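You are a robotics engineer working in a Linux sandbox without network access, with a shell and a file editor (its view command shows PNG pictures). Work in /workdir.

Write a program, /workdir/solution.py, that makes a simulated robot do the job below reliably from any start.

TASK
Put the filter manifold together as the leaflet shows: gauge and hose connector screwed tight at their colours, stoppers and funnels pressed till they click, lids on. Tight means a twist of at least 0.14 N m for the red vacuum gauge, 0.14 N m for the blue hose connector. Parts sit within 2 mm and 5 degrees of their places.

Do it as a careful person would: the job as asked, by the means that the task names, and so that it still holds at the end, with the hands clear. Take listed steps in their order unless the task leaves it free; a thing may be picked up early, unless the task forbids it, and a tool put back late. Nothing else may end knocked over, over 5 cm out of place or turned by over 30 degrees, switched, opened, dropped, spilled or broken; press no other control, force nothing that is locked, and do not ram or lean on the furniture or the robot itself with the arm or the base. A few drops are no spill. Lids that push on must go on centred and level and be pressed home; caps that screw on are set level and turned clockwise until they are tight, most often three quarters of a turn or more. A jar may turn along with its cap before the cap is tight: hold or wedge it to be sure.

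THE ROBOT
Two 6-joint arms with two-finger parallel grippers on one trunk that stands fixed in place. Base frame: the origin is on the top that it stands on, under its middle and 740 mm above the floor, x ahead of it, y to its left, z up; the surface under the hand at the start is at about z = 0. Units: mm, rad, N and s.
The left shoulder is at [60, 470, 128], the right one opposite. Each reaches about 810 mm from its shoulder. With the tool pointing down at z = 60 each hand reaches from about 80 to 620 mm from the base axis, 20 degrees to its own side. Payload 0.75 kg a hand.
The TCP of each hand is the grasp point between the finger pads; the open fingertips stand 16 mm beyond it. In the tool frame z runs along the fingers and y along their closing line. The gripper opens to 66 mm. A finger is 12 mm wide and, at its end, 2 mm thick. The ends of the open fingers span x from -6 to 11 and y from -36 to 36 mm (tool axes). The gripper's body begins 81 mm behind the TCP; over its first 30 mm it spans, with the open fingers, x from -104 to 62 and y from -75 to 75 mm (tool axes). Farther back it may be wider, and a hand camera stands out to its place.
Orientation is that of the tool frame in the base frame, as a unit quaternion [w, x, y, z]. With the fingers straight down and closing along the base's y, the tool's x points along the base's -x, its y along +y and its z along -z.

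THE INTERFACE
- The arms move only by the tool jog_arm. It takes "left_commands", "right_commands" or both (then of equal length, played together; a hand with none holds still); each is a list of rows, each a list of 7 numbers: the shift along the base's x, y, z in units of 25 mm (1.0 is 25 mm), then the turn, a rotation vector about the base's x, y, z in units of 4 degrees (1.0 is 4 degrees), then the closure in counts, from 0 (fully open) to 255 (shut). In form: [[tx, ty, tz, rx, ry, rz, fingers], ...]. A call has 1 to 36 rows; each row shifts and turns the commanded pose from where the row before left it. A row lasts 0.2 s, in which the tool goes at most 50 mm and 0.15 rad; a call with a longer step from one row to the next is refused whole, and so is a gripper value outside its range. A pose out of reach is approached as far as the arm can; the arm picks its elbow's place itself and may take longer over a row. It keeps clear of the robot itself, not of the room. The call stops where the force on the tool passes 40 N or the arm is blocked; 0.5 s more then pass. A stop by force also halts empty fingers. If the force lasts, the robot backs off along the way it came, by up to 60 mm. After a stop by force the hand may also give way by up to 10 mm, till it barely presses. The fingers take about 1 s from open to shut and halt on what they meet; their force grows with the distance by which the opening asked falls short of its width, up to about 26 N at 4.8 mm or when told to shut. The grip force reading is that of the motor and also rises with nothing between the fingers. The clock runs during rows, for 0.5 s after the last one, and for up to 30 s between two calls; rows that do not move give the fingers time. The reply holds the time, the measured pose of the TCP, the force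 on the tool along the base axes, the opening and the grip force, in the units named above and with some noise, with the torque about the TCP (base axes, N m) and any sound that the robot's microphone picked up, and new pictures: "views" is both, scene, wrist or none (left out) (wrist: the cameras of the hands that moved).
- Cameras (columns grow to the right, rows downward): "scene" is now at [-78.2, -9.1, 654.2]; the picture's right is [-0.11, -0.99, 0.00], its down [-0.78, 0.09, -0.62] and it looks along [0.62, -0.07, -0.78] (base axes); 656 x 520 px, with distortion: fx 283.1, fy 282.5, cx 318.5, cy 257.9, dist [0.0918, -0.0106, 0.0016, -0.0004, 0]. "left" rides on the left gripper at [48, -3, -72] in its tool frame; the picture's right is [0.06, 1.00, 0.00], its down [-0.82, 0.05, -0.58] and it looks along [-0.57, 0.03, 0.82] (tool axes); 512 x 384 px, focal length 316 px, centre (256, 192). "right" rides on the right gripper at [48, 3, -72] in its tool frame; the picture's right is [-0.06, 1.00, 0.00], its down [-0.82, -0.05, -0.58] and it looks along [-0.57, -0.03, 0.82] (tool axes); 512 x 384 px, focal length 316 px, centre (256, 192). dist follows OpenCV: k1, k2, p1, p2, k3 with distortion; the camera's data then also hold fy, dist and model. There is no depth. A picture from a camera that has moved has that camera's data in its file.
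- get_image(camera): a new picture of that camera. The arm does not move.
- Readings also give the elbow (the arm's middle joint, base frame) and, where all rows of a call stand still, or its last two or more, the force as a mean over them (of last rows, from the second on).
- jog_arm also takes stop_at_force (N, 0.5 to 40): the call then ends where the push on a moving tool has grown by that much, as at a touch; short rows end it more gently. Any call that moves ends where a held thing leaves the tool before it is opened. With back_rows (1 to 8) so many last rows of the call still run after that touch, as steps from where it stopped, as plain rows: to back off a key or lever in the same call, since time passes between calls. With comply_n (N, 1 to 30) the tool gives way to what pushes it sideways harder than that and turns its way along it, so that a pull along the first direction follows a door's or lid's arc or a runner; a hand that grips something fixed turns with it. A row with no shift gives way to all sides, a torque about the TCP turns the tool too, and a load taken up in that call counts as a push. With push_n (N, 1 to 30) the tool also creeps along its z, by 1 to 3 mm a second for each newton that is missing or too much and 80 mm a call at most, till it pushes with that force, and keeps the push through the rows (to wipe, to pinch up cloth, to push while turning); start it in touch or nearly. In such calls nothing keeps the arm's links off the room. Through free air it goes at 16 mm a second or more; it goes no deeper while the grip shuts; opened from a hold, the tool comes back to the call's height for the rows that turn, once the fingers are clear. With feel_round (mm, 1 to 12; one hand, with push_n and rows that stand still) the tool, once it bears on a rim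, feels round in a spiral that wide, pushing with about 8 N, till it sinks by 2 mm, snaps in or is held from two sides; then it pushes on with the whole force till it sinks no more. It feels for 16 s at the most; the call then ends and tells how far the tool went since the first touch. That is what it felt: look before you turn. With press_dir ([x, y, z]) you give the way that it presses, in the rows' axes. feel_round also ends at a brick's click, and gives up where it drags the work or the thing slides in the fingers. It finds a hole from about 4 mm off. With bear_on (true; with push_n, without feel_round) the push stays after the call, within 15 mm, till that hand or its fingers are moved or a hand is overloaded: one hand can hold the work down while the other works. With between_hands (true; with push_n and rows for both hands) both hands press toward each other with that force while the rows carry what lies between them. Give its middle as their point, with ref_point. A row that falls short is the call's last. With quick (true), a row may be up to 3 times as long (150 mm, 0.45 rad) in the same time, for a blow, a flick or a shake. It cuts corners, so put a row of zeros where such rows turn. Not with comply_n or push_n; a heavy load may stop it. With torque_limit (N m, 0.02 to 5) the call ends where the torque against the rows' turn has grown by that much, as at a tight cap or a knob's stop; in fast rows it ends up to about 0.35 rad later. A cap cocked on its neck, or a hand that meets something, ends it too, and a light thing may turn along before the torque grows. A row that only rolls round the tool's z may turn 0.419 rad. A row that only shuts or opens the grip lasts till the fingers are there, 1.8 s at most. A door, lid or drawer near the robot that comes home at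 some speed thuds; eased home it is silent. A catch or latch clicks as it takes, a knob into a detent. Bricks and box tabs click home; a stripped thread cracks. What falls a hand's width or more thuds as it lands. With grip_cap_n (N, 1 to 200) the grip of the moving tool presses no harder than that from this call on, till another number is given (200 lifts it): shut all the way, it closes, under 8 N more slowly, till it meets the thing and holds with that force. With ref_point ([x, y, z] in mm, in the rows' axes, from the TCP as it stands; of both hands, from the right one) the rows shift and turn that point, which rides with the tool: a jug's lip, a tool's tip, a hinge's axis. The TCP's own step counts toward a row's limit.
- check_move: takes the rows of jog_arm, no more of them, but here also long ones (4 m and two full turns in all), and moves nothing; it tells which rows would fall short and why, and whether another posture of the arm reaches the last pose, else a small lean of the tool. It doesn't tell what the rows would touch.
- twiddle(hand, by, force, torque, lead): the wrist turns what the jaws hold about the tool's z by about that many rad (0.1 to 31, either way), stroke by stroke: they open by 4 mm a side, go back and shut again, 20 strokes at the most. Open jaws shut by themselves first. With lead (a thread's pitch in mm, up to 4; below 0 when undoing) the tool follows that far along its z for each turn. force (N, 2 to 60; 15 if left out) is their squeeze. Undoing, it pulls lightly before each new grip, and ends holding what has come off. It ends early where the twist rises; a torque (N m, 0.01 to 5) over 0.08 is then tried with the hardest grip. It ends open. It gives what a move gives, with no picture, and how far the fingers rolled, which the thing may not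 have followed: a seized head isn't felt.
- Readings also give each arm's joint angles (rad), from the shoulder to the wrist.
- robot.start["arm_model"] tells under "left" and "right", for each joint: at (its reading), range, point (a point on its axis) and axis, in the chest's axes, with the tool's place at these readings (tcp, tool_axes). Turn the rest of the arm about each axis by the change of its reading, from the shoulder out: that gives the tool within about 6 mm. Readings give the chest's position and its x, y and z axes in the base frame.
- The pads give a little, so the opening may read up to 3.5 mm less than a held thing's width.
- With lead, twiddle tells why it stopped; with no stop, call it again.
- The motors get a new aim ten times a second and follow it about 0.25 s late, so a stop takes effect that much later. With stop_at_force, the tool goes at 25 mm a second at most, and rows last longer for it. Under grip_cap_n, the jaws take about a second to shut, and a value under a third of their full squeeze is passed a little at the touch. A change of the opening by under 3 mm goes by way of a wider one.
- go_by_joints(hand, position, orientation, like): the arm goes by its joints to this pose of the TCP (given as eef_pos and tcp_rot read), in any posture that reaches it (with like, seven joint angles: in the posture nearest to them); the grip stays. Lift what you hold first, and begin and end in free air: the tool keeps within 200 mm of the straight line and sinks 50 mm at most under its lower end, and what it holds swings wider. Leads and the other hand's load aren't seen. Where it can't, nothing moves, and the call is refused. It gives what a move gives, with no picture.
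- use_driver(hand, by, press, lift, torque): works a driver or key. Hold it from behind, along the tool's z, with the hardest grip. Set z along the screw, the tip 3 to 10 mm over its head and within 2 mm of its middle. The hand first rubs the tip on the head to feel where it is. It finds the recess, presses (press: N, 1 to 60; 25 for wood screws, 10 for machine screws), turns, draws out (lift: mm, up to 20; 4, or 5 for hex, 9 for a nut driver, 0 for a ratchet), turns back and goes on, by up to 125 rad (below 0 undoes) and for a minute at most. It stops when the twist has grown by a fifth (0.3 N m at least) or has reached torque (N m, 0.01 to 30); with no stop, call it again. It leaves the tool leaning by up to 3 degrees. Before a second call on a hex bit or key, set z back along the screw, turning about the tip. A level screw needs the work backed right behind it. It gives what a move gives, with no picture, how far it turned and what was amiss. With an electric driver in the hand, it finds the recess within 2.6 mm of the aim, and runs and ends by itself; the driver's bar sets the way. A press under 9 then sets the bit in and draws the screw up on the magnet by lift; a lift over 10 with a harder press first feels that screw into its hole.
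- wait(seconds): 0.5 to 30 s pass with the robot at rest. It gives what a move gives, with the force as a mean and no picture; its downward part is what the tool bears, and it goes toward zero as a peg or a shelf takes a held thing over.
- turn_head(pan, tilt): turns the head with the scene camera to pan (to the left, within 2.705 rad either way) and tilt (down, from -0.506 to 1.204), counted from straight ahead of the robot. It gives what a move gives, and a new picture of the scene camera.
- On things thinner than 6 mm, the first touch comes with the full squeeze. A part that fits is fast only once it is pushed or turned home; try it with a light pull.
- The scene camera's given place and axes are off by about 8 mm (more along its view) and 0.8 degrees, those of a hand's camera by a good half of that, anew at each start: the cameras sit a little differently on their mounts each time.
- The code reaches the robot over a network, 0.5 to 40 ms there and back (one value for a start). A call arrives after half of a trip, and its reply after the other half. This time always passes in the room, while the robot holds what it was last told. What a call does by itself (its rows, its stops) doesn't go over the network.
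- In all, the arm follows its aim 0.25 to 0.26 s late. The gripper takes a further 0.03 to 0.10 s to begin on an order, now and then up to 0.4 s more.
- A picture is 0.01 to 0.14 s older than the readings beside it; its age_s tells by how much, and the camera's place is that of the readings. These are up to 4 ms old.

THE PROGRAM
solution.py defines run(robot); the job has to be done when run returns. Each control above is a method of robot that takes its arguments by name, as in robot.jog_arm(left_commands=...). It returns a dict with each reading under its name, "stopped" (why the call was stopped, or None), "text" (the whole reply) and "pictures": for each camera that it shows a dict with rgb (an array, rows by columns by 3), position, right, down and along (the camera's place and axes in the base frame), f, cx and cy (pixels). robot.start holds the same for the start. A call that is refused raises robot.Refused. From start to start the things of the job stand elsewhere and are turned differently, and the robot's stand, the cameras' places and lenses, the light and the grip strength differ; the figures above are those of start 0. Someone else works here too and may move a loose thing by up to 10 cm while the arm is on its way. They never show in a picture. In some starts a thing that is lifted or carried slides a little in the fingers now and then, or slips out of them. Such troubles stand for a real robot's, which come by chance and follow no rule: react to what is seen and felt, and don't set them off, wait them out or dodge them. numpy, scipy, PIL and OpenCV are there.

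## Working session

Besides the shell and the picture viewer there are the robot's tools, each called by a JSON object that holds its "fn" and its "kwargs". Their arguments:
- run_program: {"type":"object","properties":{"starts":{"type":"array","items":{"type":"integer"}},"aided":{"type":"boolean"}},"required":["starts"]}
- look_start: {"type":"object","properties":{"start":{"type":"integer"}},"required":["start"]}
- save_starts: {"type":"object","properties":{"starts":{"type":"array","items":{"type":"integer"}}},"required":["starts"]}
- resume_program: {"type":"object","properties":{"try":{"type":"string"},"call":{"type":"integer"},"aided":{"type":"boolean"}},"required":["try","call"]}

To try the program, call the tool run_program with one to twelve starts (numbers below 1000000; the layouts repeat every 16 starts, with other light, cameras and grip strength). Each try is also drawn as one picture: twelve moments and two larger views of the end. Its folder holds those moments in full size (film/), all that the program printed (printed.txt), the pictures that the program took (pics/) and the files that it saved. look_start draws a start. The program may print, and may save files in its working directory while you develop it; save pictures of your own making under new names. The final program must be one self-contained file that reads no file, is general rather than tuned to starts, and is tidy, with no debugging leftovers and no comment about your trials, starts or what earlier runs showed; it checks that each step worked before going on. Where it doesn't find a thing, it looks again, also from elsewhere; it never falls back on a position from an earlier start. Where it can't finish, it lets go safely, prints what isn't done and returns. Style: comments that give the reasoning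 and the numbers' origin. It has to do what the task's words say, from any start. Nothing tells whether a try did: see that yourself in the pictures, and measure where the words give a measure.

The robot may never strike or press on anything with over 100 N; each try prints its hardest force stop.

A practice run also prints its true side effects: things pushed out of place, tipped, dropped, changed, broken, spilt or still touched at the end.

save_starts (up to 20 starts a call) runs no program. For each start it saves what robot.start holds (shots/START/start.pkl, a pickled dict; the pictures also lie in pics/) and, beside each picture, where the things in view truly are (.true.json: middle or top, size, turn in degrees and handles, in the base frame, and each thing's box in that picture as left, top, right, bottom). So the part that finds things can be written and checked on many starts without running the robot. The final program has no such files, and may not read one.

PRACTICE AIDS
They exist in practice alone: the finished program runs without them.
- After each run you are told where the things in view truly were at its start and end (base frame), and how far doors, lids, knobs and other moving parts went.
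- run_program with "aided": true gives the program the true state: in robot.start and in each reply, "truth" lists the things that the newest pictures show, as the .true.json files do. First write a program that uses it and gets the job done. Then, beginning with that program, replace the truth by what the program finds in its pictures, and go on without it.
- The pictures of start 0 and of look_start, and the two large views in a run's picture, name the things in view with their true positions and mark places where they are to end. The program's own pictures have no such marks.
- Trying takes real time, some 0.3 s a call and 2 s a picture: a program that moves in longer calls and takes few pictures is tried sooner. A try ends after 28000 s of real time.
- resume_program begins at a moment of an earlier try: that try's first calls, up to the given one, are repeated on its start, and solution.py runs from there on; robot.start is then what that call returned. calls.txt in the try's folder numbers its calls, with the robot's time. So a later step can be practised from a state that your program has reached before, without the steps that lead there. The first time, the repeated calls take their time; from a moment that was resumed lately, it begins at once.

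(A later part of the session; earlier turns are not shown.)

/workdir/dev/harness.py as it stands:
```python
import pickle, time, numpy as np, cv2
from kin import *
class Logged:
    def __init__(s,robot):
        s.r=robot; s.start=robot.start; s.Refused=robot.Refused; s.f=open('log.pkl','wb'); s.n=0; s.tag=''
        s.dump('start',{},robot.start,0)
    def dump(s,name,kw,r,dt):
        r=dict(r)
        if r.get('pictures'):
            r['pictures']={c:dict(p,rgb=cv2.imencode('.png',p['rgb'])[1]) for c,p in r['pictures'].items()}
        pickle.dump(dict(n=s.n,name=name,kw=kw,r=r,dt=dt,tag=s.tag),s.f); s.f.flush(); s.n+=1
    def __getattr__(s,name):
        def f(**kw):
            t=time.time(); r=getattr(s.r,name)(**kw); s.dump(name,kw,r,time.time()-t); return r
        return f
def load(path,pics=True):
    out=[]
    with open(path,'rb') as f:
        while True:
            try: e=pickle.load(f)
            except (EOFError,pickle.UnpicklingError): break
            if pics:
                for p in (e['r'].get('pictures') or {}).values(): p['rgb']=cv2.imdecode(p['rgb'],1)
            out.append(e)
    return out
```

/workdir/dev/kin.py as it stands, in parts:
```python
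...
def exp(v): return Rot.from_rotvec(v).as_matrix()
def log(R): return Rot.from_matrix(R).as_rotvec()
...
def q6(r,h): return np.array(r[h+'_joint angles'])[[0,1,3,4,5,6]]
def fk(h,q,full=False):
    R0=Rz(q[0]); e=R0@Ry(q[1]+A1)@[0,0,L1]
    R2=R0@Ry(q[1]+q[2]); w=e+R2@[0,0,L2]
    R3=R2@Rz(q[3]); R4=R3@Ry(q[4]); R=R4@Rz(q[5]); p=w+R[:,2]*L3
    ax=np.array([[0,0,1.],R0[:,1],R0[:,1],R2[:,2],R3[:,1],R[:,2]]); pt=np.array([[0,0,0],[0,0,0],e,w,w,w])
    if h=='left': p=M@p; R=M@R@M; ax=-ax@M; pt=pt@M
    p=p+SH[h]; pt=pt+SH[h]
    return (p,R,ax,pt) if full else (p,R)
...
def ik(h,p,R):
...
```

View /workdir/tmp/a.png

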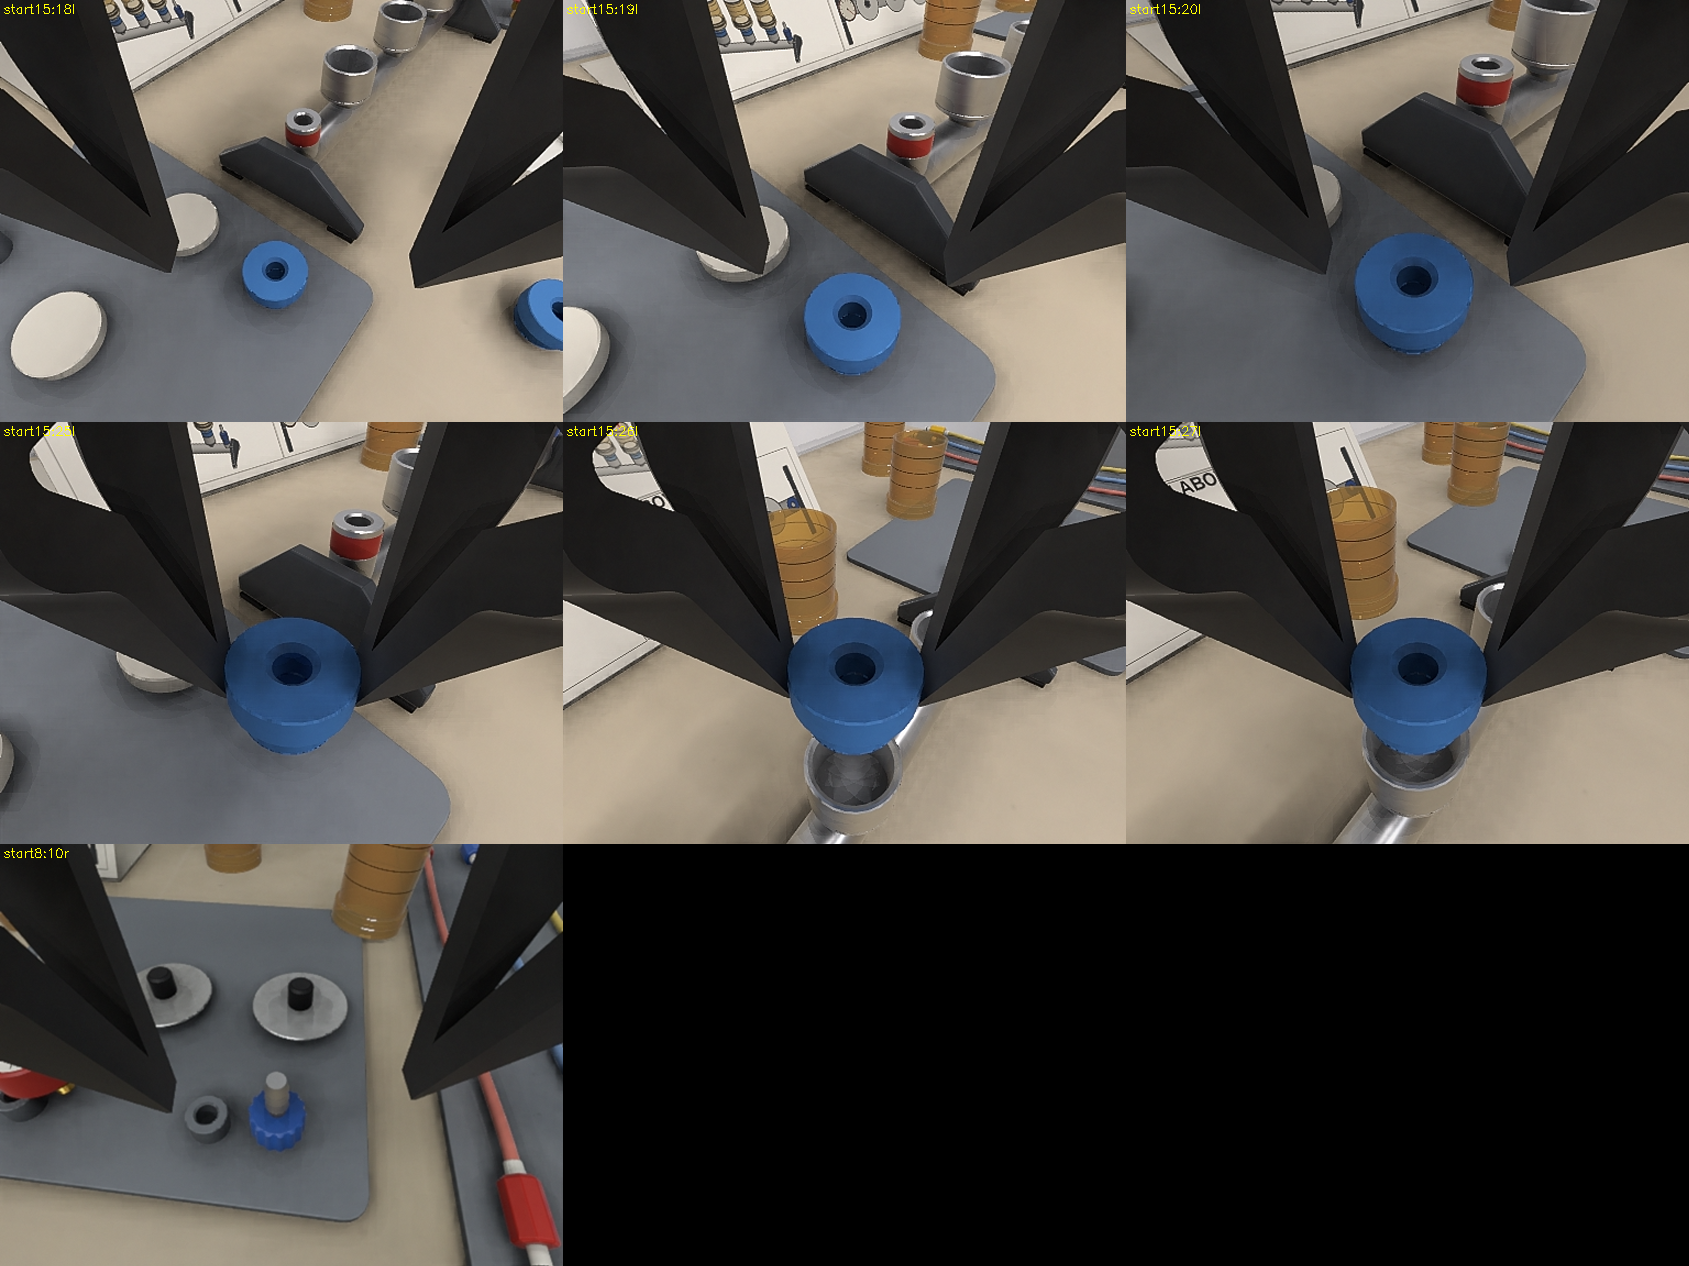

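```bash
cd /workdir/dev; cat > lagv.py <<'E'
from kin import *
from harness import load
import sys
run,h,a,b=sys.argv[1],sys.argv[2],int(sys.argv[3]),int(sys.argv[4])
L=load(f'/workdir/runs/{run}/log.pkl',False); p,R=fk(h,q6(L[0]['r'],h)); q0=qc0=q6(L[0]['r'],h)
for e in L[1:b+1]:
    rows=e['kw'].get(h+'_commands')
    if not rows: continue
    for r in rows: p=p+np.array(r[:3])*25; R=exp(np.radians(r[3:6])*4)@R
    qc=ik(h,p,R); q=q6(e['r'],h)
    if qc is None: continue
    if e['n']>=a: print(e['n'],len(rows),'dcmd',((qc-qc0)*1e3).round(0),'dq',((q-q0)*1e3).round(0),'lag',((qc-q)*1e3).round(0),'p',np.array(e['r'][h+'_eef_pos']),'q',q[[1,2,4]])
    q0,qc0=q,qc
E
python lagv.py 008_start15 left 17 36
```

```text
17 10 dcmd [ 163. -452.  681. -251. -256.  640.] dq [ 167. -420.  665. -261. -257.  648.] lag [  0. -24.  -5.   3.   6.  -2.] p [179.   27.3 162. ] q [0.23 1.52 1.23]
18 11 dcmd [ -436.  -379.   566.   324.   -19. -1071.] dq [ -439.  -393.   555.   337.    -1. -1075.] lag [  4. -10.   5. -10. -12.   2.] p [213.6 218.4 134. ] q [-0.16  2.07  1.23]
19 5 dcmd [  -0.   86.  118.  -51. -356.  184.] dq [   0.   56.  122.  -50. -355.  176.] lag [  4.  20.   1. -10. -13.  10.] p [238.6 199.6  86.9] q [-0.1   2.19  0.87]
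20 4 dcmd [ -4.  82.  21.   2. -89.  13.] dq [ -6.  79.  23.   7. -92.   2.] lag [  5.  23.  -1. -16.  -9.  21.] p [242.6 195.8  57.8] q [-0.02  2.22  0.78]
21 2 dcmd [ -7.  32.  11.   8. -43. -24.] dq [ -5.  34.   8.   3. -40.  -9.] lag [  3.  21.   2. -10. -13.   6.] p [245.2 195.   45.3] q [0.01 2.23 0.74]
22 2 dcmd [ -3.  14.   7.   5. -24.   6.] dq [ -3.  14.   7.   5. -25.  -3.] lag [  3.  21.   1. -11. -11.  15.] p [245.8 194.7  39.5] q [0.02 2.23 0.72]
23 3 dcmd [0. 0. 0. 0. 0. 0.] dq [ 1.  0.  4.  0. -3.  3.] lag [  2.  21.  -3. -11.  -8.  12.] p [245.2 194.5  39. ] q [0.02 2.24 0.71]
24 2 dcmd [0. 0. 0. 0. 0. 0.] dq [0. 0. 0. 0. 0. 0.] lag [  2.  21.  -3. -11.  -8.  12.] p [245.2 194.5  39. ] q [0.02 2.24 0.71]
25 7 dcmd [  -0. -104.  -51.    5.  108.  -12.] dq [ -3. -76. -37.   6. 103.  -9.] lag [  5.  -7. -17. -12.  -3.   8.] p [244.7 195.3  70.9] q [-0.05  2.2   0.82]
26 16 dcmd [  154.   628. -1136.     5.   543.   -21.] dq [  155.   611. -1126.     1.   527.   -12.] lag [  5.  10. -27.  -7.  13.  -0.] p [290.7 -20.6 136.4] q [0.56 1.07 1.34]
27 3 dcmd [  0. -27.  70.   2. -64. -11.] dq [  0.   0.  54.   4. -56.  -7.] lag [  5. -17. -10. -10.   5.  -5.] p [289.8 -19.9 120.1] q [0.56 1.13 1.29]
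28 2 dcmd [  2.  -4.  17.  -3. -17.  14.] dq [  0.   0.  14.   0. -12.   0.] lag [  7. -21.  -8. -13.   0.   9.] p [289.4 -19.  116. ] q [0.56 1.14 1.28]
29 2 dcmd [  2.   0.  17.  -4. -22.   2.] dq [  2.   0.  13.  -5. -19.   0.] lag [  7. -21.  -4. -11.  -3.  11.] p [289.3 -19.5 112.1] q [0.56 1.15 1.26]
30 2 dcmd [ 0. -0.  4.  1. -3.  2.] dq [ 0. -2.  1.  0. -4.  0.] lag [  7. -19.  -1. -11.  -2.  13.] p [289.4 -19.9 111.9] q [0.56 1.16 1.25]
31 3 dcmd [ 0. 36.  3.  1. -0.  2.] dq [ 0.  7. 14.  0. -9.  9.] lag [  7.  10. -12. -10.   7.   6.] p [288.8 -18.8 104.8] q [0.56 1.17 1.24]
32 3 dcmd [-0.  2. -1.  1. -4. -7.] dq [ 2.  0.  0. -2. -1. -2.] lag [  5.  11. -12.  -7.   4.   1.] p [288.5 -19.  104.5] q [0.56 1.17 1.24]
33 3 dcmd [-2.  2.  7.  3. -9. -5.] dq [ 0.  3.  2.  0. -7.  0.] lag [ 3. 10. -8. -4.  2. -4.] p [288.6 -19.8 102.4] q [0.57 1.17 1.24]
34 3 dcmd [-2.  2.  7.  3. -9. -4.] dq [ 0.  4.  4.  3. -6. -8.] lag [ 1.  8. -5. -4. -0.  0.] p [288.2 -20.4  99.2] q [0.57 1.18 1.23]
35 3 dcmd [-2.  2.  6. -0. -9.  4.] dq [-2.  3.  5.  2. -7.  1.] lag [ 1.  8. -4. -6. -2.  3.] p [288.8 -19.9  96.2] q [0.57 1.18 1.22]
36 3 dcmd [ 0.  2.  6. -2. -9.  3.] dq [ 0.  0.  3.  2. -5.  2.] lag [  1.  10.  -0. -10.  -5.   4.] p [289.2 -19.8  95.6] q [0.57 1.18 1.22]
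```

```bash
cd /workdir/dev; python lagv.py 008_start15 left 1 17 | cut -c1-175;  python lagv.py 008_start15 right 1 17 | cut -c1-175; python - <<'E'
from harness import load
L=load('/workdir/runs/008_start15/log.pkl',False)
print(L[0]['r']['left_eef_pos'],L[0]['r']['left_tcp_rot'],L[0]['r']['right_eef_pos'],L[0]['r']['right_tcp_rot'])
print(set(l.split(':')[0] for e in L for l in e['r']['text'].split('\n')))
E
```

```text
1 22 dcmd [-1294.  -282.   389.     0.  -147.  -682.] dq [-1299.  -265.   373.     9.  -136.  -689.] lag [  5. -17.  16.  -9. -11.   7.] p [296.7 636.2 233.1] q [-0.24  1.81  
11 32 dcmd [1762.  615. -798.   -1.  199.   19.] dq [1758.  588. -766.    3.  182.   24.] lag [  9.  10. -16. -13.   6.   2.] p [247.9  55.  243.1] q [0.35 1.05 1.74]
12 12 dcmd [ 167. -109.  367. -116. -304. 1238.] dq [ 179.  -73.  349. -138. -295. 1244.] lag [ -3. -26.   2.   8.  -3.  -4.] p [194.4  47.  172.8] q [0.27 1.4  1.44]
13 19 dcmd [ -302.   328.  -507.   317.   122. -2155.] dq [ -312.   311.  -511.   341.   138. -2157.] lag [  6.  -9.   6. -16. -19.  -2.] p [307.9  -2.5 181.4] q [0.58 0.89 1.
14 15 dcmd [ 119. -614. 1141. -144. -953.  862.] dq [ 112. -608. 1148. -121. -967.  819.] lag [ 14. -16.  -1. -39.  -5.  41.] p [235.1  84.5 128.4] q [-0.02  2.03  0.61]
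15 11 dcmd [ -78.  406. -779.  -81. 1071. -357.] dq [ -70.  388. -778. -101. 1073. -321.] lag [  6.   3.  -2. -18.  -7.   5.] p [275.4  98.3 174.8] q [0.36 1.25 1.69]
16 8 dcmd [ 198.  294. -422.   15. -187.  782.] dq [ 199.  289. -403.    4. -199.  781.] lag [  4.   8. -21.  -7.   5.   6.] p [237.8 -59.8 151.5] q [0.65 0.85 1.49]
17 10 dcmd [ 163. -452.  681. -251. -256.  640.] dq [ 167. -420.  665. -261. -257.  648.] lag [  0. -24.  -5.   3.   6.  -2.] p [179.   27.3 162. ] q [0.23 1.52 1.23]
2 29 dcmd [-1692.  -764.  1092.    -3.  -369. -1080.] dq [-1707.  -740.  1059.    17.  -342. -1098.] lag [ 15. -24.  33. -20. -27.  18.] p [ 296.9 -637.5  236.7] q [-0.23  1.8
3 31 dcmd [1721.  446. -546.  -18.  116.   17.] dq [1722.  414. -520.  -14.  101.   24.] lag [ 14.   8.   7. -24. -12.  11.] p [ 248.2 -102.6  247.4] q [0.18 1.28 1.67]
4 12 dcmd [ -139.   407.  -379.   166.   -50. -1242.] dq [ -131.   438.  -419.   157.    -7. -1230.] lag [  6. -23.  46. -16. -55.  -1.] p [330.5 -23.8 169.9] q [0.62 0.86 1.6
5 22 dcmd [ 319. -473.  689. -349. -258. 2567.] dq [ 325. -485.  735. -366. -305. 2562.] lag [ -1. -11.  -0.   2.  -7.   3.] p [211.6 -89.7 176.3] q [0.13 1.59 1.36]
6 13 dcmd [ -183.  -240.   541.   170.  -738. -1329.] dq [ -197.  -248.   536.   216.  -721. -1373.] lag [ 13.  -3.   5. -44. -24.  47.] p [ 238.3 -123.4  128.1] q [-0.12  2.1
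7 19 dcmd [   98.   856. -1462.    11.  1156.   370.] dq [  103.   829. -1419.   -15.  1115.   412.] lag [  9.  24. -38. -18.  17.   5.] p [256.3  23.5 161.1] q [0.71 0.71 1.7
8 10 dcmd [-191. -461.  737.  -70. -141. -689.] dq [-196. -405.  673.  -63.  -92. -697.] lag [ 13. -31.  26. -25. -31.  13.] p [ 290.2 -137.7  164.5] q [0.31 1.38 1.66]
9 9 dcmd [-209. -205.  306.  368. -458. -781.] dq [-207. -201.  299.  357. -435. -777.] lag [ 11. -35.  33. -14. -55.   9.] p [ 311.1 -139.5  164.9] q [0.11 1.68 1.23]
10 24 dcmd [-1400.  -338.   137.  -305.   412.  1097.] dq [-1407.  -352.   138.  -298.   375.  1079.] lag [ 18. -21.  32. -21. -18.  27.] p [ 286.5 -632.2  232.9] q [-0.24  1.
[341.9, 242.1, 259.0] [-0.005, 0.001, 1.0, 0.003] [286.0, -47.9, 258.6] [-0.003, -0.001, 1.0, -0.006]
{'left_elbow', 'left_eef_pos', 'right_mean force', 'right_width', 'right_eef_pos', 'right_tcp_rot', "left joints allow a turn about the tool's z of", 'head pan, tilt', 'right_torque', 'left_width', 'right_joint angles', 'stops so far', 'left_tcp_rot', 'stopped in row 5 (left hand)', 'left_joint angles', 'left_torque', 'chest axes', 'heard', 'left_mean force', 'right_grasp_force', 'left_ft_force', 'left_grasp_force', "right joints allow a turn about the tool's z of", 'right_ft_force', 'clock', 'chest position', 'right_elbow'}
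```

```bash
cd /workdir; ls; ls dev dev/src runs; wc -l dev/src/*.py; cat dev/build.py; cat dev/src/10_geometry.py dev/src/20_shapes.py
```

```text
dev
mont.py
pics
runs
shots
solution.py
start0
tile.py
tmp
dev:
__pycache__
ba.py
build.py
exp_util.py
fit3.py
fit_finger.py
fit_man.py
fit_parts.py
fit_parts2.py
fric.py
fric2.py
fric3.py
hand_meas.py
harness.py
kcal.py
kerr.py
kfit.py
kin.py
lagv.py
phys1.py
rect.py
show.py
sol.py
src
stiff.py
t_cal.py
t_touch.py
vis0.py

dev/src:
10_geometry.py
20_shapes.py
30_vision.py
40_arm.py
50_plan.py
60_job.py

runs:
002_start1
003_start0
004_start0
004_start11
004_start2
004_start7
005_start1
005_start12
005_start4
005_start5
005_start8
006_start12
006_start8
007_start12
007_start8
008_start15
008_start8
008_start9
   93 dev/src/10_geometry.py
  138 dev/src/20_shapes.py
  157 dev/src/30_vision.py
  214 dev/src/40_arm.py
  111 dev/src/50_plan.py
  224 dev/src/60_job.py
  937 total
import glob,sys
src=''.join(open(f).read() for f in sorted(glob.glob('/workdir/dev/src/*.py')))
open('/workdir/dev/sol.py','w').write(src)
if len(sys.argv)>1:
    if sys.argv[1]=='final': open('/workdir/solution.py','w').write(src)
    else: open('/workdir/solution.py','w').write("import os,sys; os.environ['OMP_NUM_THREADS']=os.environ['OPENBLAS_NUM_THREADS']='1'; sys.path.insert(0,'/workdir/dev')\n"+src+"\n\n"+open(f'/workdir/dev/{sys.argv[1]}.py').read())
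"""Puts the filter manifold together.

Units are mm, rad and N. Poses are 4 x 4 matrices in the base frame. A small motion is six
numbers: a shift, then a turn about the origin of the thing that moves, both along the base axes.
"""
import itertools
from collections import namedtuple

import cv2
import numpy as np

rad = np.radians
norm = np.linalg.norm
UP = np.array([0.0, 0.0, 1.0])


# ---------------------------------------------------------------- poses

def unit(v):
    return v / (norm(v, axis=-1, keepdims=True) + 1e-12)


def cross(a, b):
    return a[..., [1, 2, 0]] * b[..., [2, 0, 1]] - a[..., [2, 0, 1]] * b[..., [1, 2, 0]]


def rot(*vector):
    return cv2.Rodrigues(np.array(vector, float))[0]


def rotvec(R):
    return cv2.Rodrigues(R)[0].ravel()


def angle(a, b):
    return float(np.arccos(np.clip(unit(a) @ unit(b), -1, 1)))


def pose(p=(0, 0, 0), R=np.eye(3)):
    T = np.eye(4)
    T[:3, :3], T[:3, 3] = R, p
    return T


def inv(T):
    return pose(-T[:3, 3] @ T[:3, :3], T[:3, :3].T)


def apply(T, P):
    return np.asarray(P, float) @ T[:3, :3].T + T[:3, 3]


def nudge(T, d):
    return pose(T[:3, 3] + d[:3], rot(*d[3:]) @ T[:3, :3])


def gap(A, B):
    """The small motion that takes B to A."""
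    return np.r_[A[:3, 3] - B[:3, 3], rotvec(A[:3, :3] @ B[:3, :3].T)]


def shifted(T, d):
    return pose(T[:3, 3] + d, T[:3, :3])


def swing(a, b):
    """The shortest turn that takes direction a to direction b."""
    return rot(*unit(cross(a, b) + 1e-9) * angle(a, b))


def lever(r):
    """Turns a small motion about one point into the same motion about the point r farther on."""
    L = np.eye(6)
    L[:3, 3:] = [[0, r[2], -r[1]], [-r[2], 0, r[0]], [r[1], -r[0], 0]]
    return L


def doubt(shift, turn, about=(0, 0, 0)):
    """Covariance of a pose, from standard errors of its shift and of its turn about a point."""
    L = lever(-np.asarray(about, float))
    return L @ np.diag(np.r_[shift * np.ones(3), turn * np.ones(3)] ** 2) @ L.T


def from_quaternion(q):
    q = unit(np.array(q, float))
    return rot(*unit(q[1:]) * 2 * np.arctan2(norm(q[1:]), q[0]))


def to_quaternion(R):
    v = rotvec(R)
    return [float(x) for x in (np.cos(norm(v) / 2), *unit(v) * np.sin(norm(v) / 2))]


# ---------------------------------------------------------------- shapes

class Lathe:
    """A solid of revolution about z.

    A row of the profile is (r, z, weight of the circle there, weight of the outline from there to
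    the next row). It runs out along the bottom, up the outside and in along the top. The weights
    say how well these edges show in a picture.
    """

    def __init__(self, *profile):
        rows = np.array(profile, float)
        self.rz, self.circles, self.outlines = rows[:, :2], rows[:, 2], rows[:-1, 3]
        self.step = np.diff(self.rz, axis=0)
        self.normal = unit(self.step[:, ::-1] * [1, -1])
        self.corner = unit(np.r_[self.normal[:1], self.normal] + np.r_[self.normal, self.normal[-1:]])
        turn = np.arange(24) * np.pi / 12
        ring = np.c_[np.cos(turn), np.sin(turn), 0 * turn]
        rings = [r * ring + z * UP for r, z in self.rz]
        self.hulls = [np.r_[a, b] for a, b, n in zip(rings, rings[1:], self.normal) if n[0] > 0.05]
        self.points = np.concatenate(self.hulls)

    def edges(self, eye, spacing):
        """Rows of (point, tangent, outward normal, weight) along the edges that eye may see."""
        def placed(turn, rz, normal, tangent, weight):
            out = np.c_[np.cos(turn), np.sin(turn), 0 * turn]
            along = cross(UP, out) if tangent is None else tangent[0] * out + tangent[1] * UP
            return np.c_[rz[:, :1] * out + rz[:, 1:] * UP, along, normal[0] * out + normal[1] * UP,
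                         0 * turn + weight]
        rows = [np.zeros((0, 10))]
        for i in np.flatnonzero(self.circles):
            count = max(10, int(2 * np.pi * self.rz[i, 0] / spacing))
            turn = np.arange(count) * 2 * np.pi / count
            rows.append(placed(turn, self.rz[i:i + 1], self.corner[i], None, self.circles[i]))
        for i in np.flatnonzero(self.outlines):
            n, count = self.normal[i], max(1, int(norm(self.step[i]) / spacing))
            grazing = (n @ self.rz[i] - n[1] * eye[2]) / (n[0] * norm(eye[:2]) + 1e-9)
            if abs(grazing) < 0.98:
                turn = np.arctan2(eye[1], eye[0]) + np.repeat([-1, 1], count) * np.arccos(grazing)
                rz = self.rz[i] + np.tile(np.arange(count) + 0.5, 2)[:, None] / count * self.step[i]
                rows.append(placed(turn, rz, n, unit(self.step[i]), self.outlines[i]))
        return np.concatenate(rows)

    def hides(self, eye, P):
        """For each point: does the ray from eye meet one of the profile's cones before it?"""
        d, z0 = P - eye, self.rz[:-1, 1]
        rise = np.where(abs(self.step[:, 1]) < 1e-3, 1e-3, self.step[:, 1])
        slope = self.step[:, 0] / rise
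        r, dr = self.rz[:-1, 0] + slope * (eye[2] - z0), slope * d[:, 2:]
        a = (d[:, :2] ** 2).sum(1)[:, None] - dr ** 2 + 1e-9
        b, c = (d[:, :2] @ eye[:2])[:, None] - r * dr, eye[:2] @ eye[:2] - r * r
        square = b * b - a * c
        t = (-b + np.sqrt(abs(square)) * np.array([-1, 1])[:, None, None]) / a
        share = (eye[2] + t * d[:, 2:] - z0) / rise
        return ((square > 0) & (t > 0) & (t < 1) & (share >= 0) & (share <= 1)).any((0, 2))


class Prism:
    """A convex solid between two polygons. The edges along the sides in `plain` are not used."""

    def __init__(self, A, B, plain=()):
        A, B, count = np.array(A, float), np.array(B, float), len(A)
        self.points = np.r_[A, B]
        self.hulls = [self.points]
        sides = [(i, (i + 1) % count) for i in range(count)]
        faces = [A, B] + [np.array([A[i], A[j], B[j], B[i]]) for i, j in sides]
        middles = np.array([f.mean(0) for f in faces])
        normals = unit(np.array([cross(f[2] - f[0], f[3] - f[1]) for f in faces]))
        self.normal = normals * np.sign(((middles - self.points.mean(0)) * normals).sum(1))[:, None]
        self.offset = (middles * self.normal).sum(1)
        self.lines = [(A[j], B[j], 2 + i, 2 + j) for i, j in sides]
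        self.lines += [(P[i], P[j], k, 2 + i) for i, j in sides if i not in plain for k, P in enumerate((A, B))]

    def edges(self, eye, spacing):
        front, rows = self.normal @ eye > self.offset, [np.zeros((0, 10))]
        for a, b, i, j in self.lines:
            if front[i] != front[j]:
                count = max(1, int(norm(b - a) / spacing))
                rest = np.r_[unit(b - a), unit(self.normal[i] + self.normal[j]), 1]
                rows.append(np.c_[a + (np.arange(count)[:, None] + 0.5) / count * (b - a), np.tile(rest, (count, 1))])
        return np.concatenate(rows)

    def hides(self, eye, P):
        rate = (P - eye) @ self.normal.T + 1e-9
        t = (self.offset - self.normal @ eye) / rate
        return np.where(rate < 0, t, 0).max(1) < np.where(rate > 0, t, 1).min(1).clip(max=1)


def box(x, y, z):
    return [(x[0], y[0], z), (x[1], y[0], z), (x[1], y[1], z), (x[0], y[1], z)]


# All sizes below were measured by fitting these outlines to close pictures from many sides.
# A model is a list of (solid, its pose in the model). A part's origin is the middle of its bottom.
CUP_X, PORT_X = (-82.8, 0.0, 82.8), 138.3        # along the manifold, from its red to its blue end
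CUP = Lathe((0, 47.4, 0, 0), (14, 49.4, 0, 0), (18, 51.4, .5, 1), (18, 75, 1, 0), (16.6, 75, 0, 0),
            (15, 73.9, 1, 0), (15, 54, 0, 0), (0, 54, 0, 0))
PORT = Lathe((0, 36, 0, 0), (11.1, 36, 0, 0), (11.1, 49.4, 1, 1), (11.1, 59.2, 1, 0), (11.1, 62, 1, 0),
             (6.1, 62, 0, 0), (5.4, 61.3, 1, 0), (5.4, 50, 0, 0), (0, 50, 0, 0))
TUBE = Lathe((0, -150, 0, 0), (12.5, -150, 0, 0), (12.5, -125, 0, .5), (12.5, 125, 0, 0), (12.5, 150, 0, 0),
             (0, 150, 0, 0))
FOOT = Prism(*([(x, *yz) for yz in ((-60, 3), (60, 3), (60, 13.5), (20, 47.5), (-20, 47.5), (-60, 13.5))]
               for x in (-4.5, 4.5)), plain=[0])
MANIFOLD = ([(CUP, pose((x, 0, 0))) for x in CUP_X] + [(PORT, pose((s * PORT_X, 0, 0))) for s in (-1, 1)]
            + [(FOOT, pose((s * 156.5, 0, 0))) for s in (-1, 1)] + [(TUBE, pose((0, 0, 30), rot(0, np.pi / 2, 0)))])

SHAPES = dict(
    gauge=Lathe((0, 0, 0, 0), (3.5, 0, 0, 0), (4.5, 1, .5, 1), (4.5, 10, 0, 0), (8.7, 10, .5, .5), (8.7, 22.3, 0, 0),
                (19.9, 22.3, 0, 0), (21, 23.4, 1, 1), (21, 40.9, 1, 0), (19.9, 42, 0, 0), (18.9, 42, 1, 0),
                (0, 42, 0, 0)),
    connector=Lathe((0, 0, 0, 0), (3.5, 0, 0, 0), (4.5, 1, .5, 1), (4.5, 10, 0, 0), (12.8, 10, 1, 1),
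                    (12.8, 24.5, 1, 0), (4, 24.5, 0, 0), (5.1, 28.5, 0, .7), (5.1, 44, 0, 1), (4.05, 50, 2, 0),
                    (0, 50, 0, 0)),
    stopper=Lathe((0, 0, 0, 0), (12, 0, .5, 1), (14.55, 3.4, .5, 1), (14.55, 14.6, 0, 0), (18, 14.6, 1, 1),
                  (18, 25, 1, 0), (7.35, 25, 1, 0), (5.3, 23.2, 1, 0), (5.3, 1, 0, 0), (0, 1, 0, 0)),
    base=Lathe((0, 0, 0, 0), (3.9, 0, 0, 0), (4.9, 1, .5, 1), (4.9, 25, 0, 0), (10.8, 25, 1, 1), (10.8, 28.6, 0, 1),
               (26, 38, 1, 1), (26, 50.5, 1, 0), (23.7, 50.5, 1, 0), (23.4, 46, .5, 0), (0, 46, 0, 0)),
    frit=Lathe((0, 0, 0, 0), (21.5, 0, 0, 0), (22, 1.5, 1, 1), (22, 9, 1, 0), (0, 9, 0, 0)),
    funnel=Lathe((26.5, 0, 0, 0), (30, 0, 1, 1), (30, 14.7, .5, 0), (27.4, 14.8, 0, 1), (29.1, 78, 1, 0),
                 (26.6, 78, 1, 0), (25, 14, 0, 0), (26.5, 0, 0, 0)),
    lid=Lathe((0, 0, 0, 0), (24, 0, 0, 0), (24, 6, 0, 0), (30, 6, 0, 0), (30, 8.5, 1, 0), (7.9, 9.6, 1, 1),
              (7.9, 23.5, 1, 0), (6.5, 25, .5, 0), (0, 25, 0, 0)))

# A finger in the tool frame, with its tip's inner face at y = 0: a wedge, and the bow behind it.
TIP_X, TIP_Z = 4.6, 15.4                          # the middle of the tip's edge
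FINGER = Prism(box((-0.4, 9.6), (-0.07, 1.67), TIP_Z), box((-20.25, 20.6), (5.4, 26), -40))
BOW = Prism(box((-20, 23), (5, 22), -37), box((-25, 31), (6, 27), -52))


def fingers(opening):
    mirrors = [np.diag([1.0, s, 1, 1]) @ pose((0, opening / 2, 0)) for s in (-1, 1)]
    return [(solid, T) for T in mirrors for solid in (FINGER, BOW)]


def moved(model, T):
    return [(solid, T @ S) for solid, S in model]
```

```bash
cd /workdir; cat dev/src/30_vision.py
```

```text
# ---------------------------------------------------------------- fitting outlines to pictures

Fit = namedtuple("Fit", "pose cov quality count")


def camera_pose(picture):
    u, _, v = np.linalg.svd(np.array([picture["right"], picture["down"], picture["along"]], float).T)
    return pose(picture["position"], u @ v)


class View:
    """A picture, the pose it was taken from, and the places in it that something else hides."""

    def __init__(self, picture, T):
        self.pose, self.dist = T, picture.get("dist")
        self.f = np.array([picture["f"], picture.get("fy", picture["f"])])
        self.centre = np.array([picture["cx"], picture["cy"]]) - 0.5     # counted from a pixel's middle
        self.image = cv2.GaussianBlur(picture["rgb"].astype(np.float32), (0, 0), 0.6)
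        self.size = np.array(self.image.shape[1::-1])
        self.hidden = np.zeros(self.image.shape[:2], bool)
        self.field = None

    def project(self, P):
        X = (P - self.pose[:3, 3]) @ self.pose[:3, :3]
        u = (X[..., :2] / np.maximum(X[..., 2:], 1)).clip(-8, 8)
        if self.dist is not None:
            k1, k2, p1, p2, k3 = self.dist
            x, y = u[..., 0], u[..., 1]
            r2 = np.minimum(x * x + y * y, 3)                # the lens model holds inside the picture only
            k = 1 + r2 * (k1 + r2 * (k2 + r2 * k3))
            u = np.stack([x * k + 2 * p1 * x * y + p2 * (r2 + 2 * x * x),
                          y * k + 2 * p2 * x * y + p1 * (r2 + 2 * y * y)], -1)
        return u * self.f + self.centre

    def at(self, image, uv, outside=0):
        """The image's values at these places."""
        i = uv.round().astype(int)
        inside = ((i > 2) & (i < self.size - 3)).all(-1)
        values = image[i[..., 1] * inside, i[..., 0] * inside]
        values[~inside] = outside
        return values

    def shadow(self, model, margin=0):
        """Where the model covers the picture, widened by a margin in pixels."""
        mask = np.zeros(self.hidden.shape, np.uint8)
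        for solid, T in model:
            for hull in solid.hulls:
                cv2.fillConvexPoly(mask, cv2.convexHull(self.project(apply(T, hull)).round().astype(np.int32)), 1)
        return cv2.dilate(mask, np.ones((2 * margin + 1,) * 2, np.uint8)) > 0

    def outline(self, model, T, hidden):
        """Points on the model's visible edges, about 5 px apart: place and tangent in the model, and weight."""
        eye = apply(inv(T), self.pose[:3, 3])
        rows = []
        for solid, S in model:
            local = apply(inv(S), eye)
            e = solid.edges(local, 5 * norm(local - solid.points.mean(0)) / self.f[0])
            rows.append(np.c_[apply(S, e[:, :3]), e[:, 3:6] @ S[:3, :3].T, e[:, 6:9] @ S[:3, :3].T, e[:, 9]])
        e = np.concatenate(rows)
        e = e[~self.at(hidden, self.project(apply(T, e[:, :3])), True)]
        for solid, S in model:
            e = e[~solid.hides(apply(inv(S), eye), apply(inv(S), e[:, :3] + 0.15 * e[:, 6:9]))]
        return e[:, :3], e[:, 3:6], e[:, 9]

    def linearise(self, points, tangents, T):
        """The points' places in the picture, the edges' normals, and how the places follow a small motion."""
        P = apply(T, points)
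        uv = self.project(P)
        J = np.stack([self.project(P + 0.1 * axis) - uv for axis in np.eye(3)], -1) / 0.1
        t = unit(np.einsum("nij,nj->ni", J, tangents @ T[:3, :3].T))
        return uv, t[:, ::-1] * [1, -1], np.concatenate([J, cross((P - T[:3, 3])[:, None], J)], -1)

    def nearest_edges(self, uv, n, reach):
        """Looks along each normal for an edge: its distance in pixels, and its strength from 0 to 1."""
        s = np.arange(-reach - 1, reach + 1.01, 0.5)
        line = uv[:, None] + s[:, None] * n[:, None]
        colours = sum(cv2.remap(self.image, (line + k * (n[:, None, ::-1] * [1, -1])).astype(np.float32), None,
                                cv2.INTER_LINEAR, borderMode=cv2.BORDER_REPLICATE) for k in (-1, 0, 1))
        g = norm(colours[:, 2:] - colours[:, :-2], axis=2) / (3 * np.sqrt(3))       # grey levels per pixel
        peak = (g[:, 1:-1] > g[:, :-2]) & (g[:, 1:-1] >= g[:, 2:])
        score = peak * np.minimum(g[:, 1:-1], 25) * np.exp(-(s[2:-2] / reach) ** 2)
        i, j = np.arange(len(g)), score.argmax(1) + 1
        a, b, c = g[i, j - 1], g[i, j], g[i, j + 1]
        found = score.max(1) > 0
        return found * (s[j + 1] + 0.25 * (a - c) / np.minimum(a - 2 * b + c, -1e-6)), found * np.minimum(b / 6, 1)

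    def agreement(self, uv, n, weights, reach):
        """For each shift of up to `reach` pixels: how well the picture's edges run along the outline."""
        if self.field is None:
            soft = cv2.GaussianBlur(self.image, (0, 0), 1.0)
            gx, gy = cv2.Sobel(soft, -1, 1, 0) / 8, cv2.Sobel(soft, -1, 0, 1) / 8
            xx, xy, yy = (gx * gx).mean(2), (gx * gy).mean(2), (gy * gy).mean(2)
            gain = np.minimum(np.sqrt(xx + yy) / 6, 1) / (xx + yy + 1e-6) * ~self.hidden
            # Twice the edge's direction, so that it doesn't matter which side is the brighter one.
            self.field = [np.pad(part * gain, 120) for part in (xx - yy, 2 * xy)]
        total = np.zeros((2 * reach + 1,) * 2, np.float32)
        places = uv.round().astype(int).clip(-30, self.size + 29) + 120
        for (x, y), a, b in zip(places.tolist(), (weights * (n[:, 0] ** 2 - n[:, 1] ** 2)).tolist(),
                                (weights * 2 * n[:, 0] * n[:, 1]).tolist()):
            window = np.s_[y - reach:y + reach + 1, x - reach:x + reach + 1]
            total += a * self.field[0][window] + b * self.field[1][window]
        return total / weights.sum()

    def fit(self, model, T0, cov, hidden=None):
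        """The model's pose that suits the picture best, given that it is near T0 with this covariance."""
        hidden = self.hidden if hidden is None else hidden
        points, tangents, weights = self.outline(model, T0, hidden)
        best, best_score = Fit(T0, cov, 0.0, 0), -np.inf
        if len(points) < 12:
            return best
        prior = np.linalg.inv(cov)
        uv, n, J = self.linearise(points, tangents, T0)
        # The doubt splits into a shift of the whole outline, which is searched through, and a change
        # of its form, which is sampled.
        drift = J.mean(0)
        drift_cov = drift @ cov @ drift.T + np.eye(2)
        gain = cov @ drift.T @ np.linalg.inv(drift_cov)
        form_cov = cov - gain @ drift @ cov
        across = np.einsum("ni,nij->nj", n, J)
        blur = np.sqrt(np.einsum("ni,ij,nj->n", across, form_cov, across).mean())
        reach = int(min(3 * np.sqrt(drift_cov.diagonal().max()) + 1, 90))
        shifts = np.stack(np.meshgrid(*[np.arange(-reach, reach + 1)] * 2), -1)
        penalty = 0.006 * np.einsum("abi,ij,abj->ab", shifts, np.linalg.inv(drift_cov), shifts)
        draws = np.random.default_rng(0).multivariate_normal(np.zeros(6), form_cov, int(min(1 + 2 * blur ** 2, 40)))
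        draws[0] = 0
        some, starts = np.s_[::1 + len(points) // 160], []
        for d in draws:
            for _ in range(1 + (reach > 25)):      # a long shift changes the form too, so it is searched again
                uv, n, _ = self.linearise(points[some], tangents[some], nudge(T0, d))
                score = self.agreement(uv, n, weights[some], reach) - penalty
                d = d + gain @ shifts.reshape(-1, 2)[score.argmax()]
            starts.append((score.max(), d))
        for _, d in sorted(starts, key=lambda s: -s[0])[:4]:
            fit = self.refine(model, nudge(T0, d), T0, prior, hidden, blur)
            d = gap(fit.pose, T0)
            score = fit.quality - 0.004 * d @ prior @ d
            if score > best_score:
                best, best_score = fit, score
        return best

    def refine(self, model, T, T0, prior, hidden, blur):
        reaches = [6, 4] * int(blur > 2.5) + [4, 3, 3, 2, 2, 2]
        for k, reach in enumerate(reaches):
            if k in (0, len(reaches) - 3):
                points, tangents, weights = self.outline(model, T, hidden)
                if len(points) < 12:
                    return Fit(T0, np.linalg.inv(prior), 0.0, 0)
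            uv, n, J = self.linearise(points, tangents, T)
            across = np.einsum("ni,nij->nj", n, J)
            offset, strength = self.nearest_edges(uv, n, reach)
            # An edge is good to 0.35 px, but neighbours err alike: at most 60 count as independent.
            w = weights * strength / (1 + (offset / (0.4 * reach)) ** 2) * min(1, 60 / len(uv)) / 0.35 ** 2
            cov = np.linalg.inv(across.T * w @ across + prior)
            T = nudge(T, cov @ (across.T @ (w * offset) - prior @ gap(T, T0)))
        return Fit(T, cov, float(np.average(strength * np.exp(-(offset / 0.8) ** 2), weights=weights)), len(uv))
```

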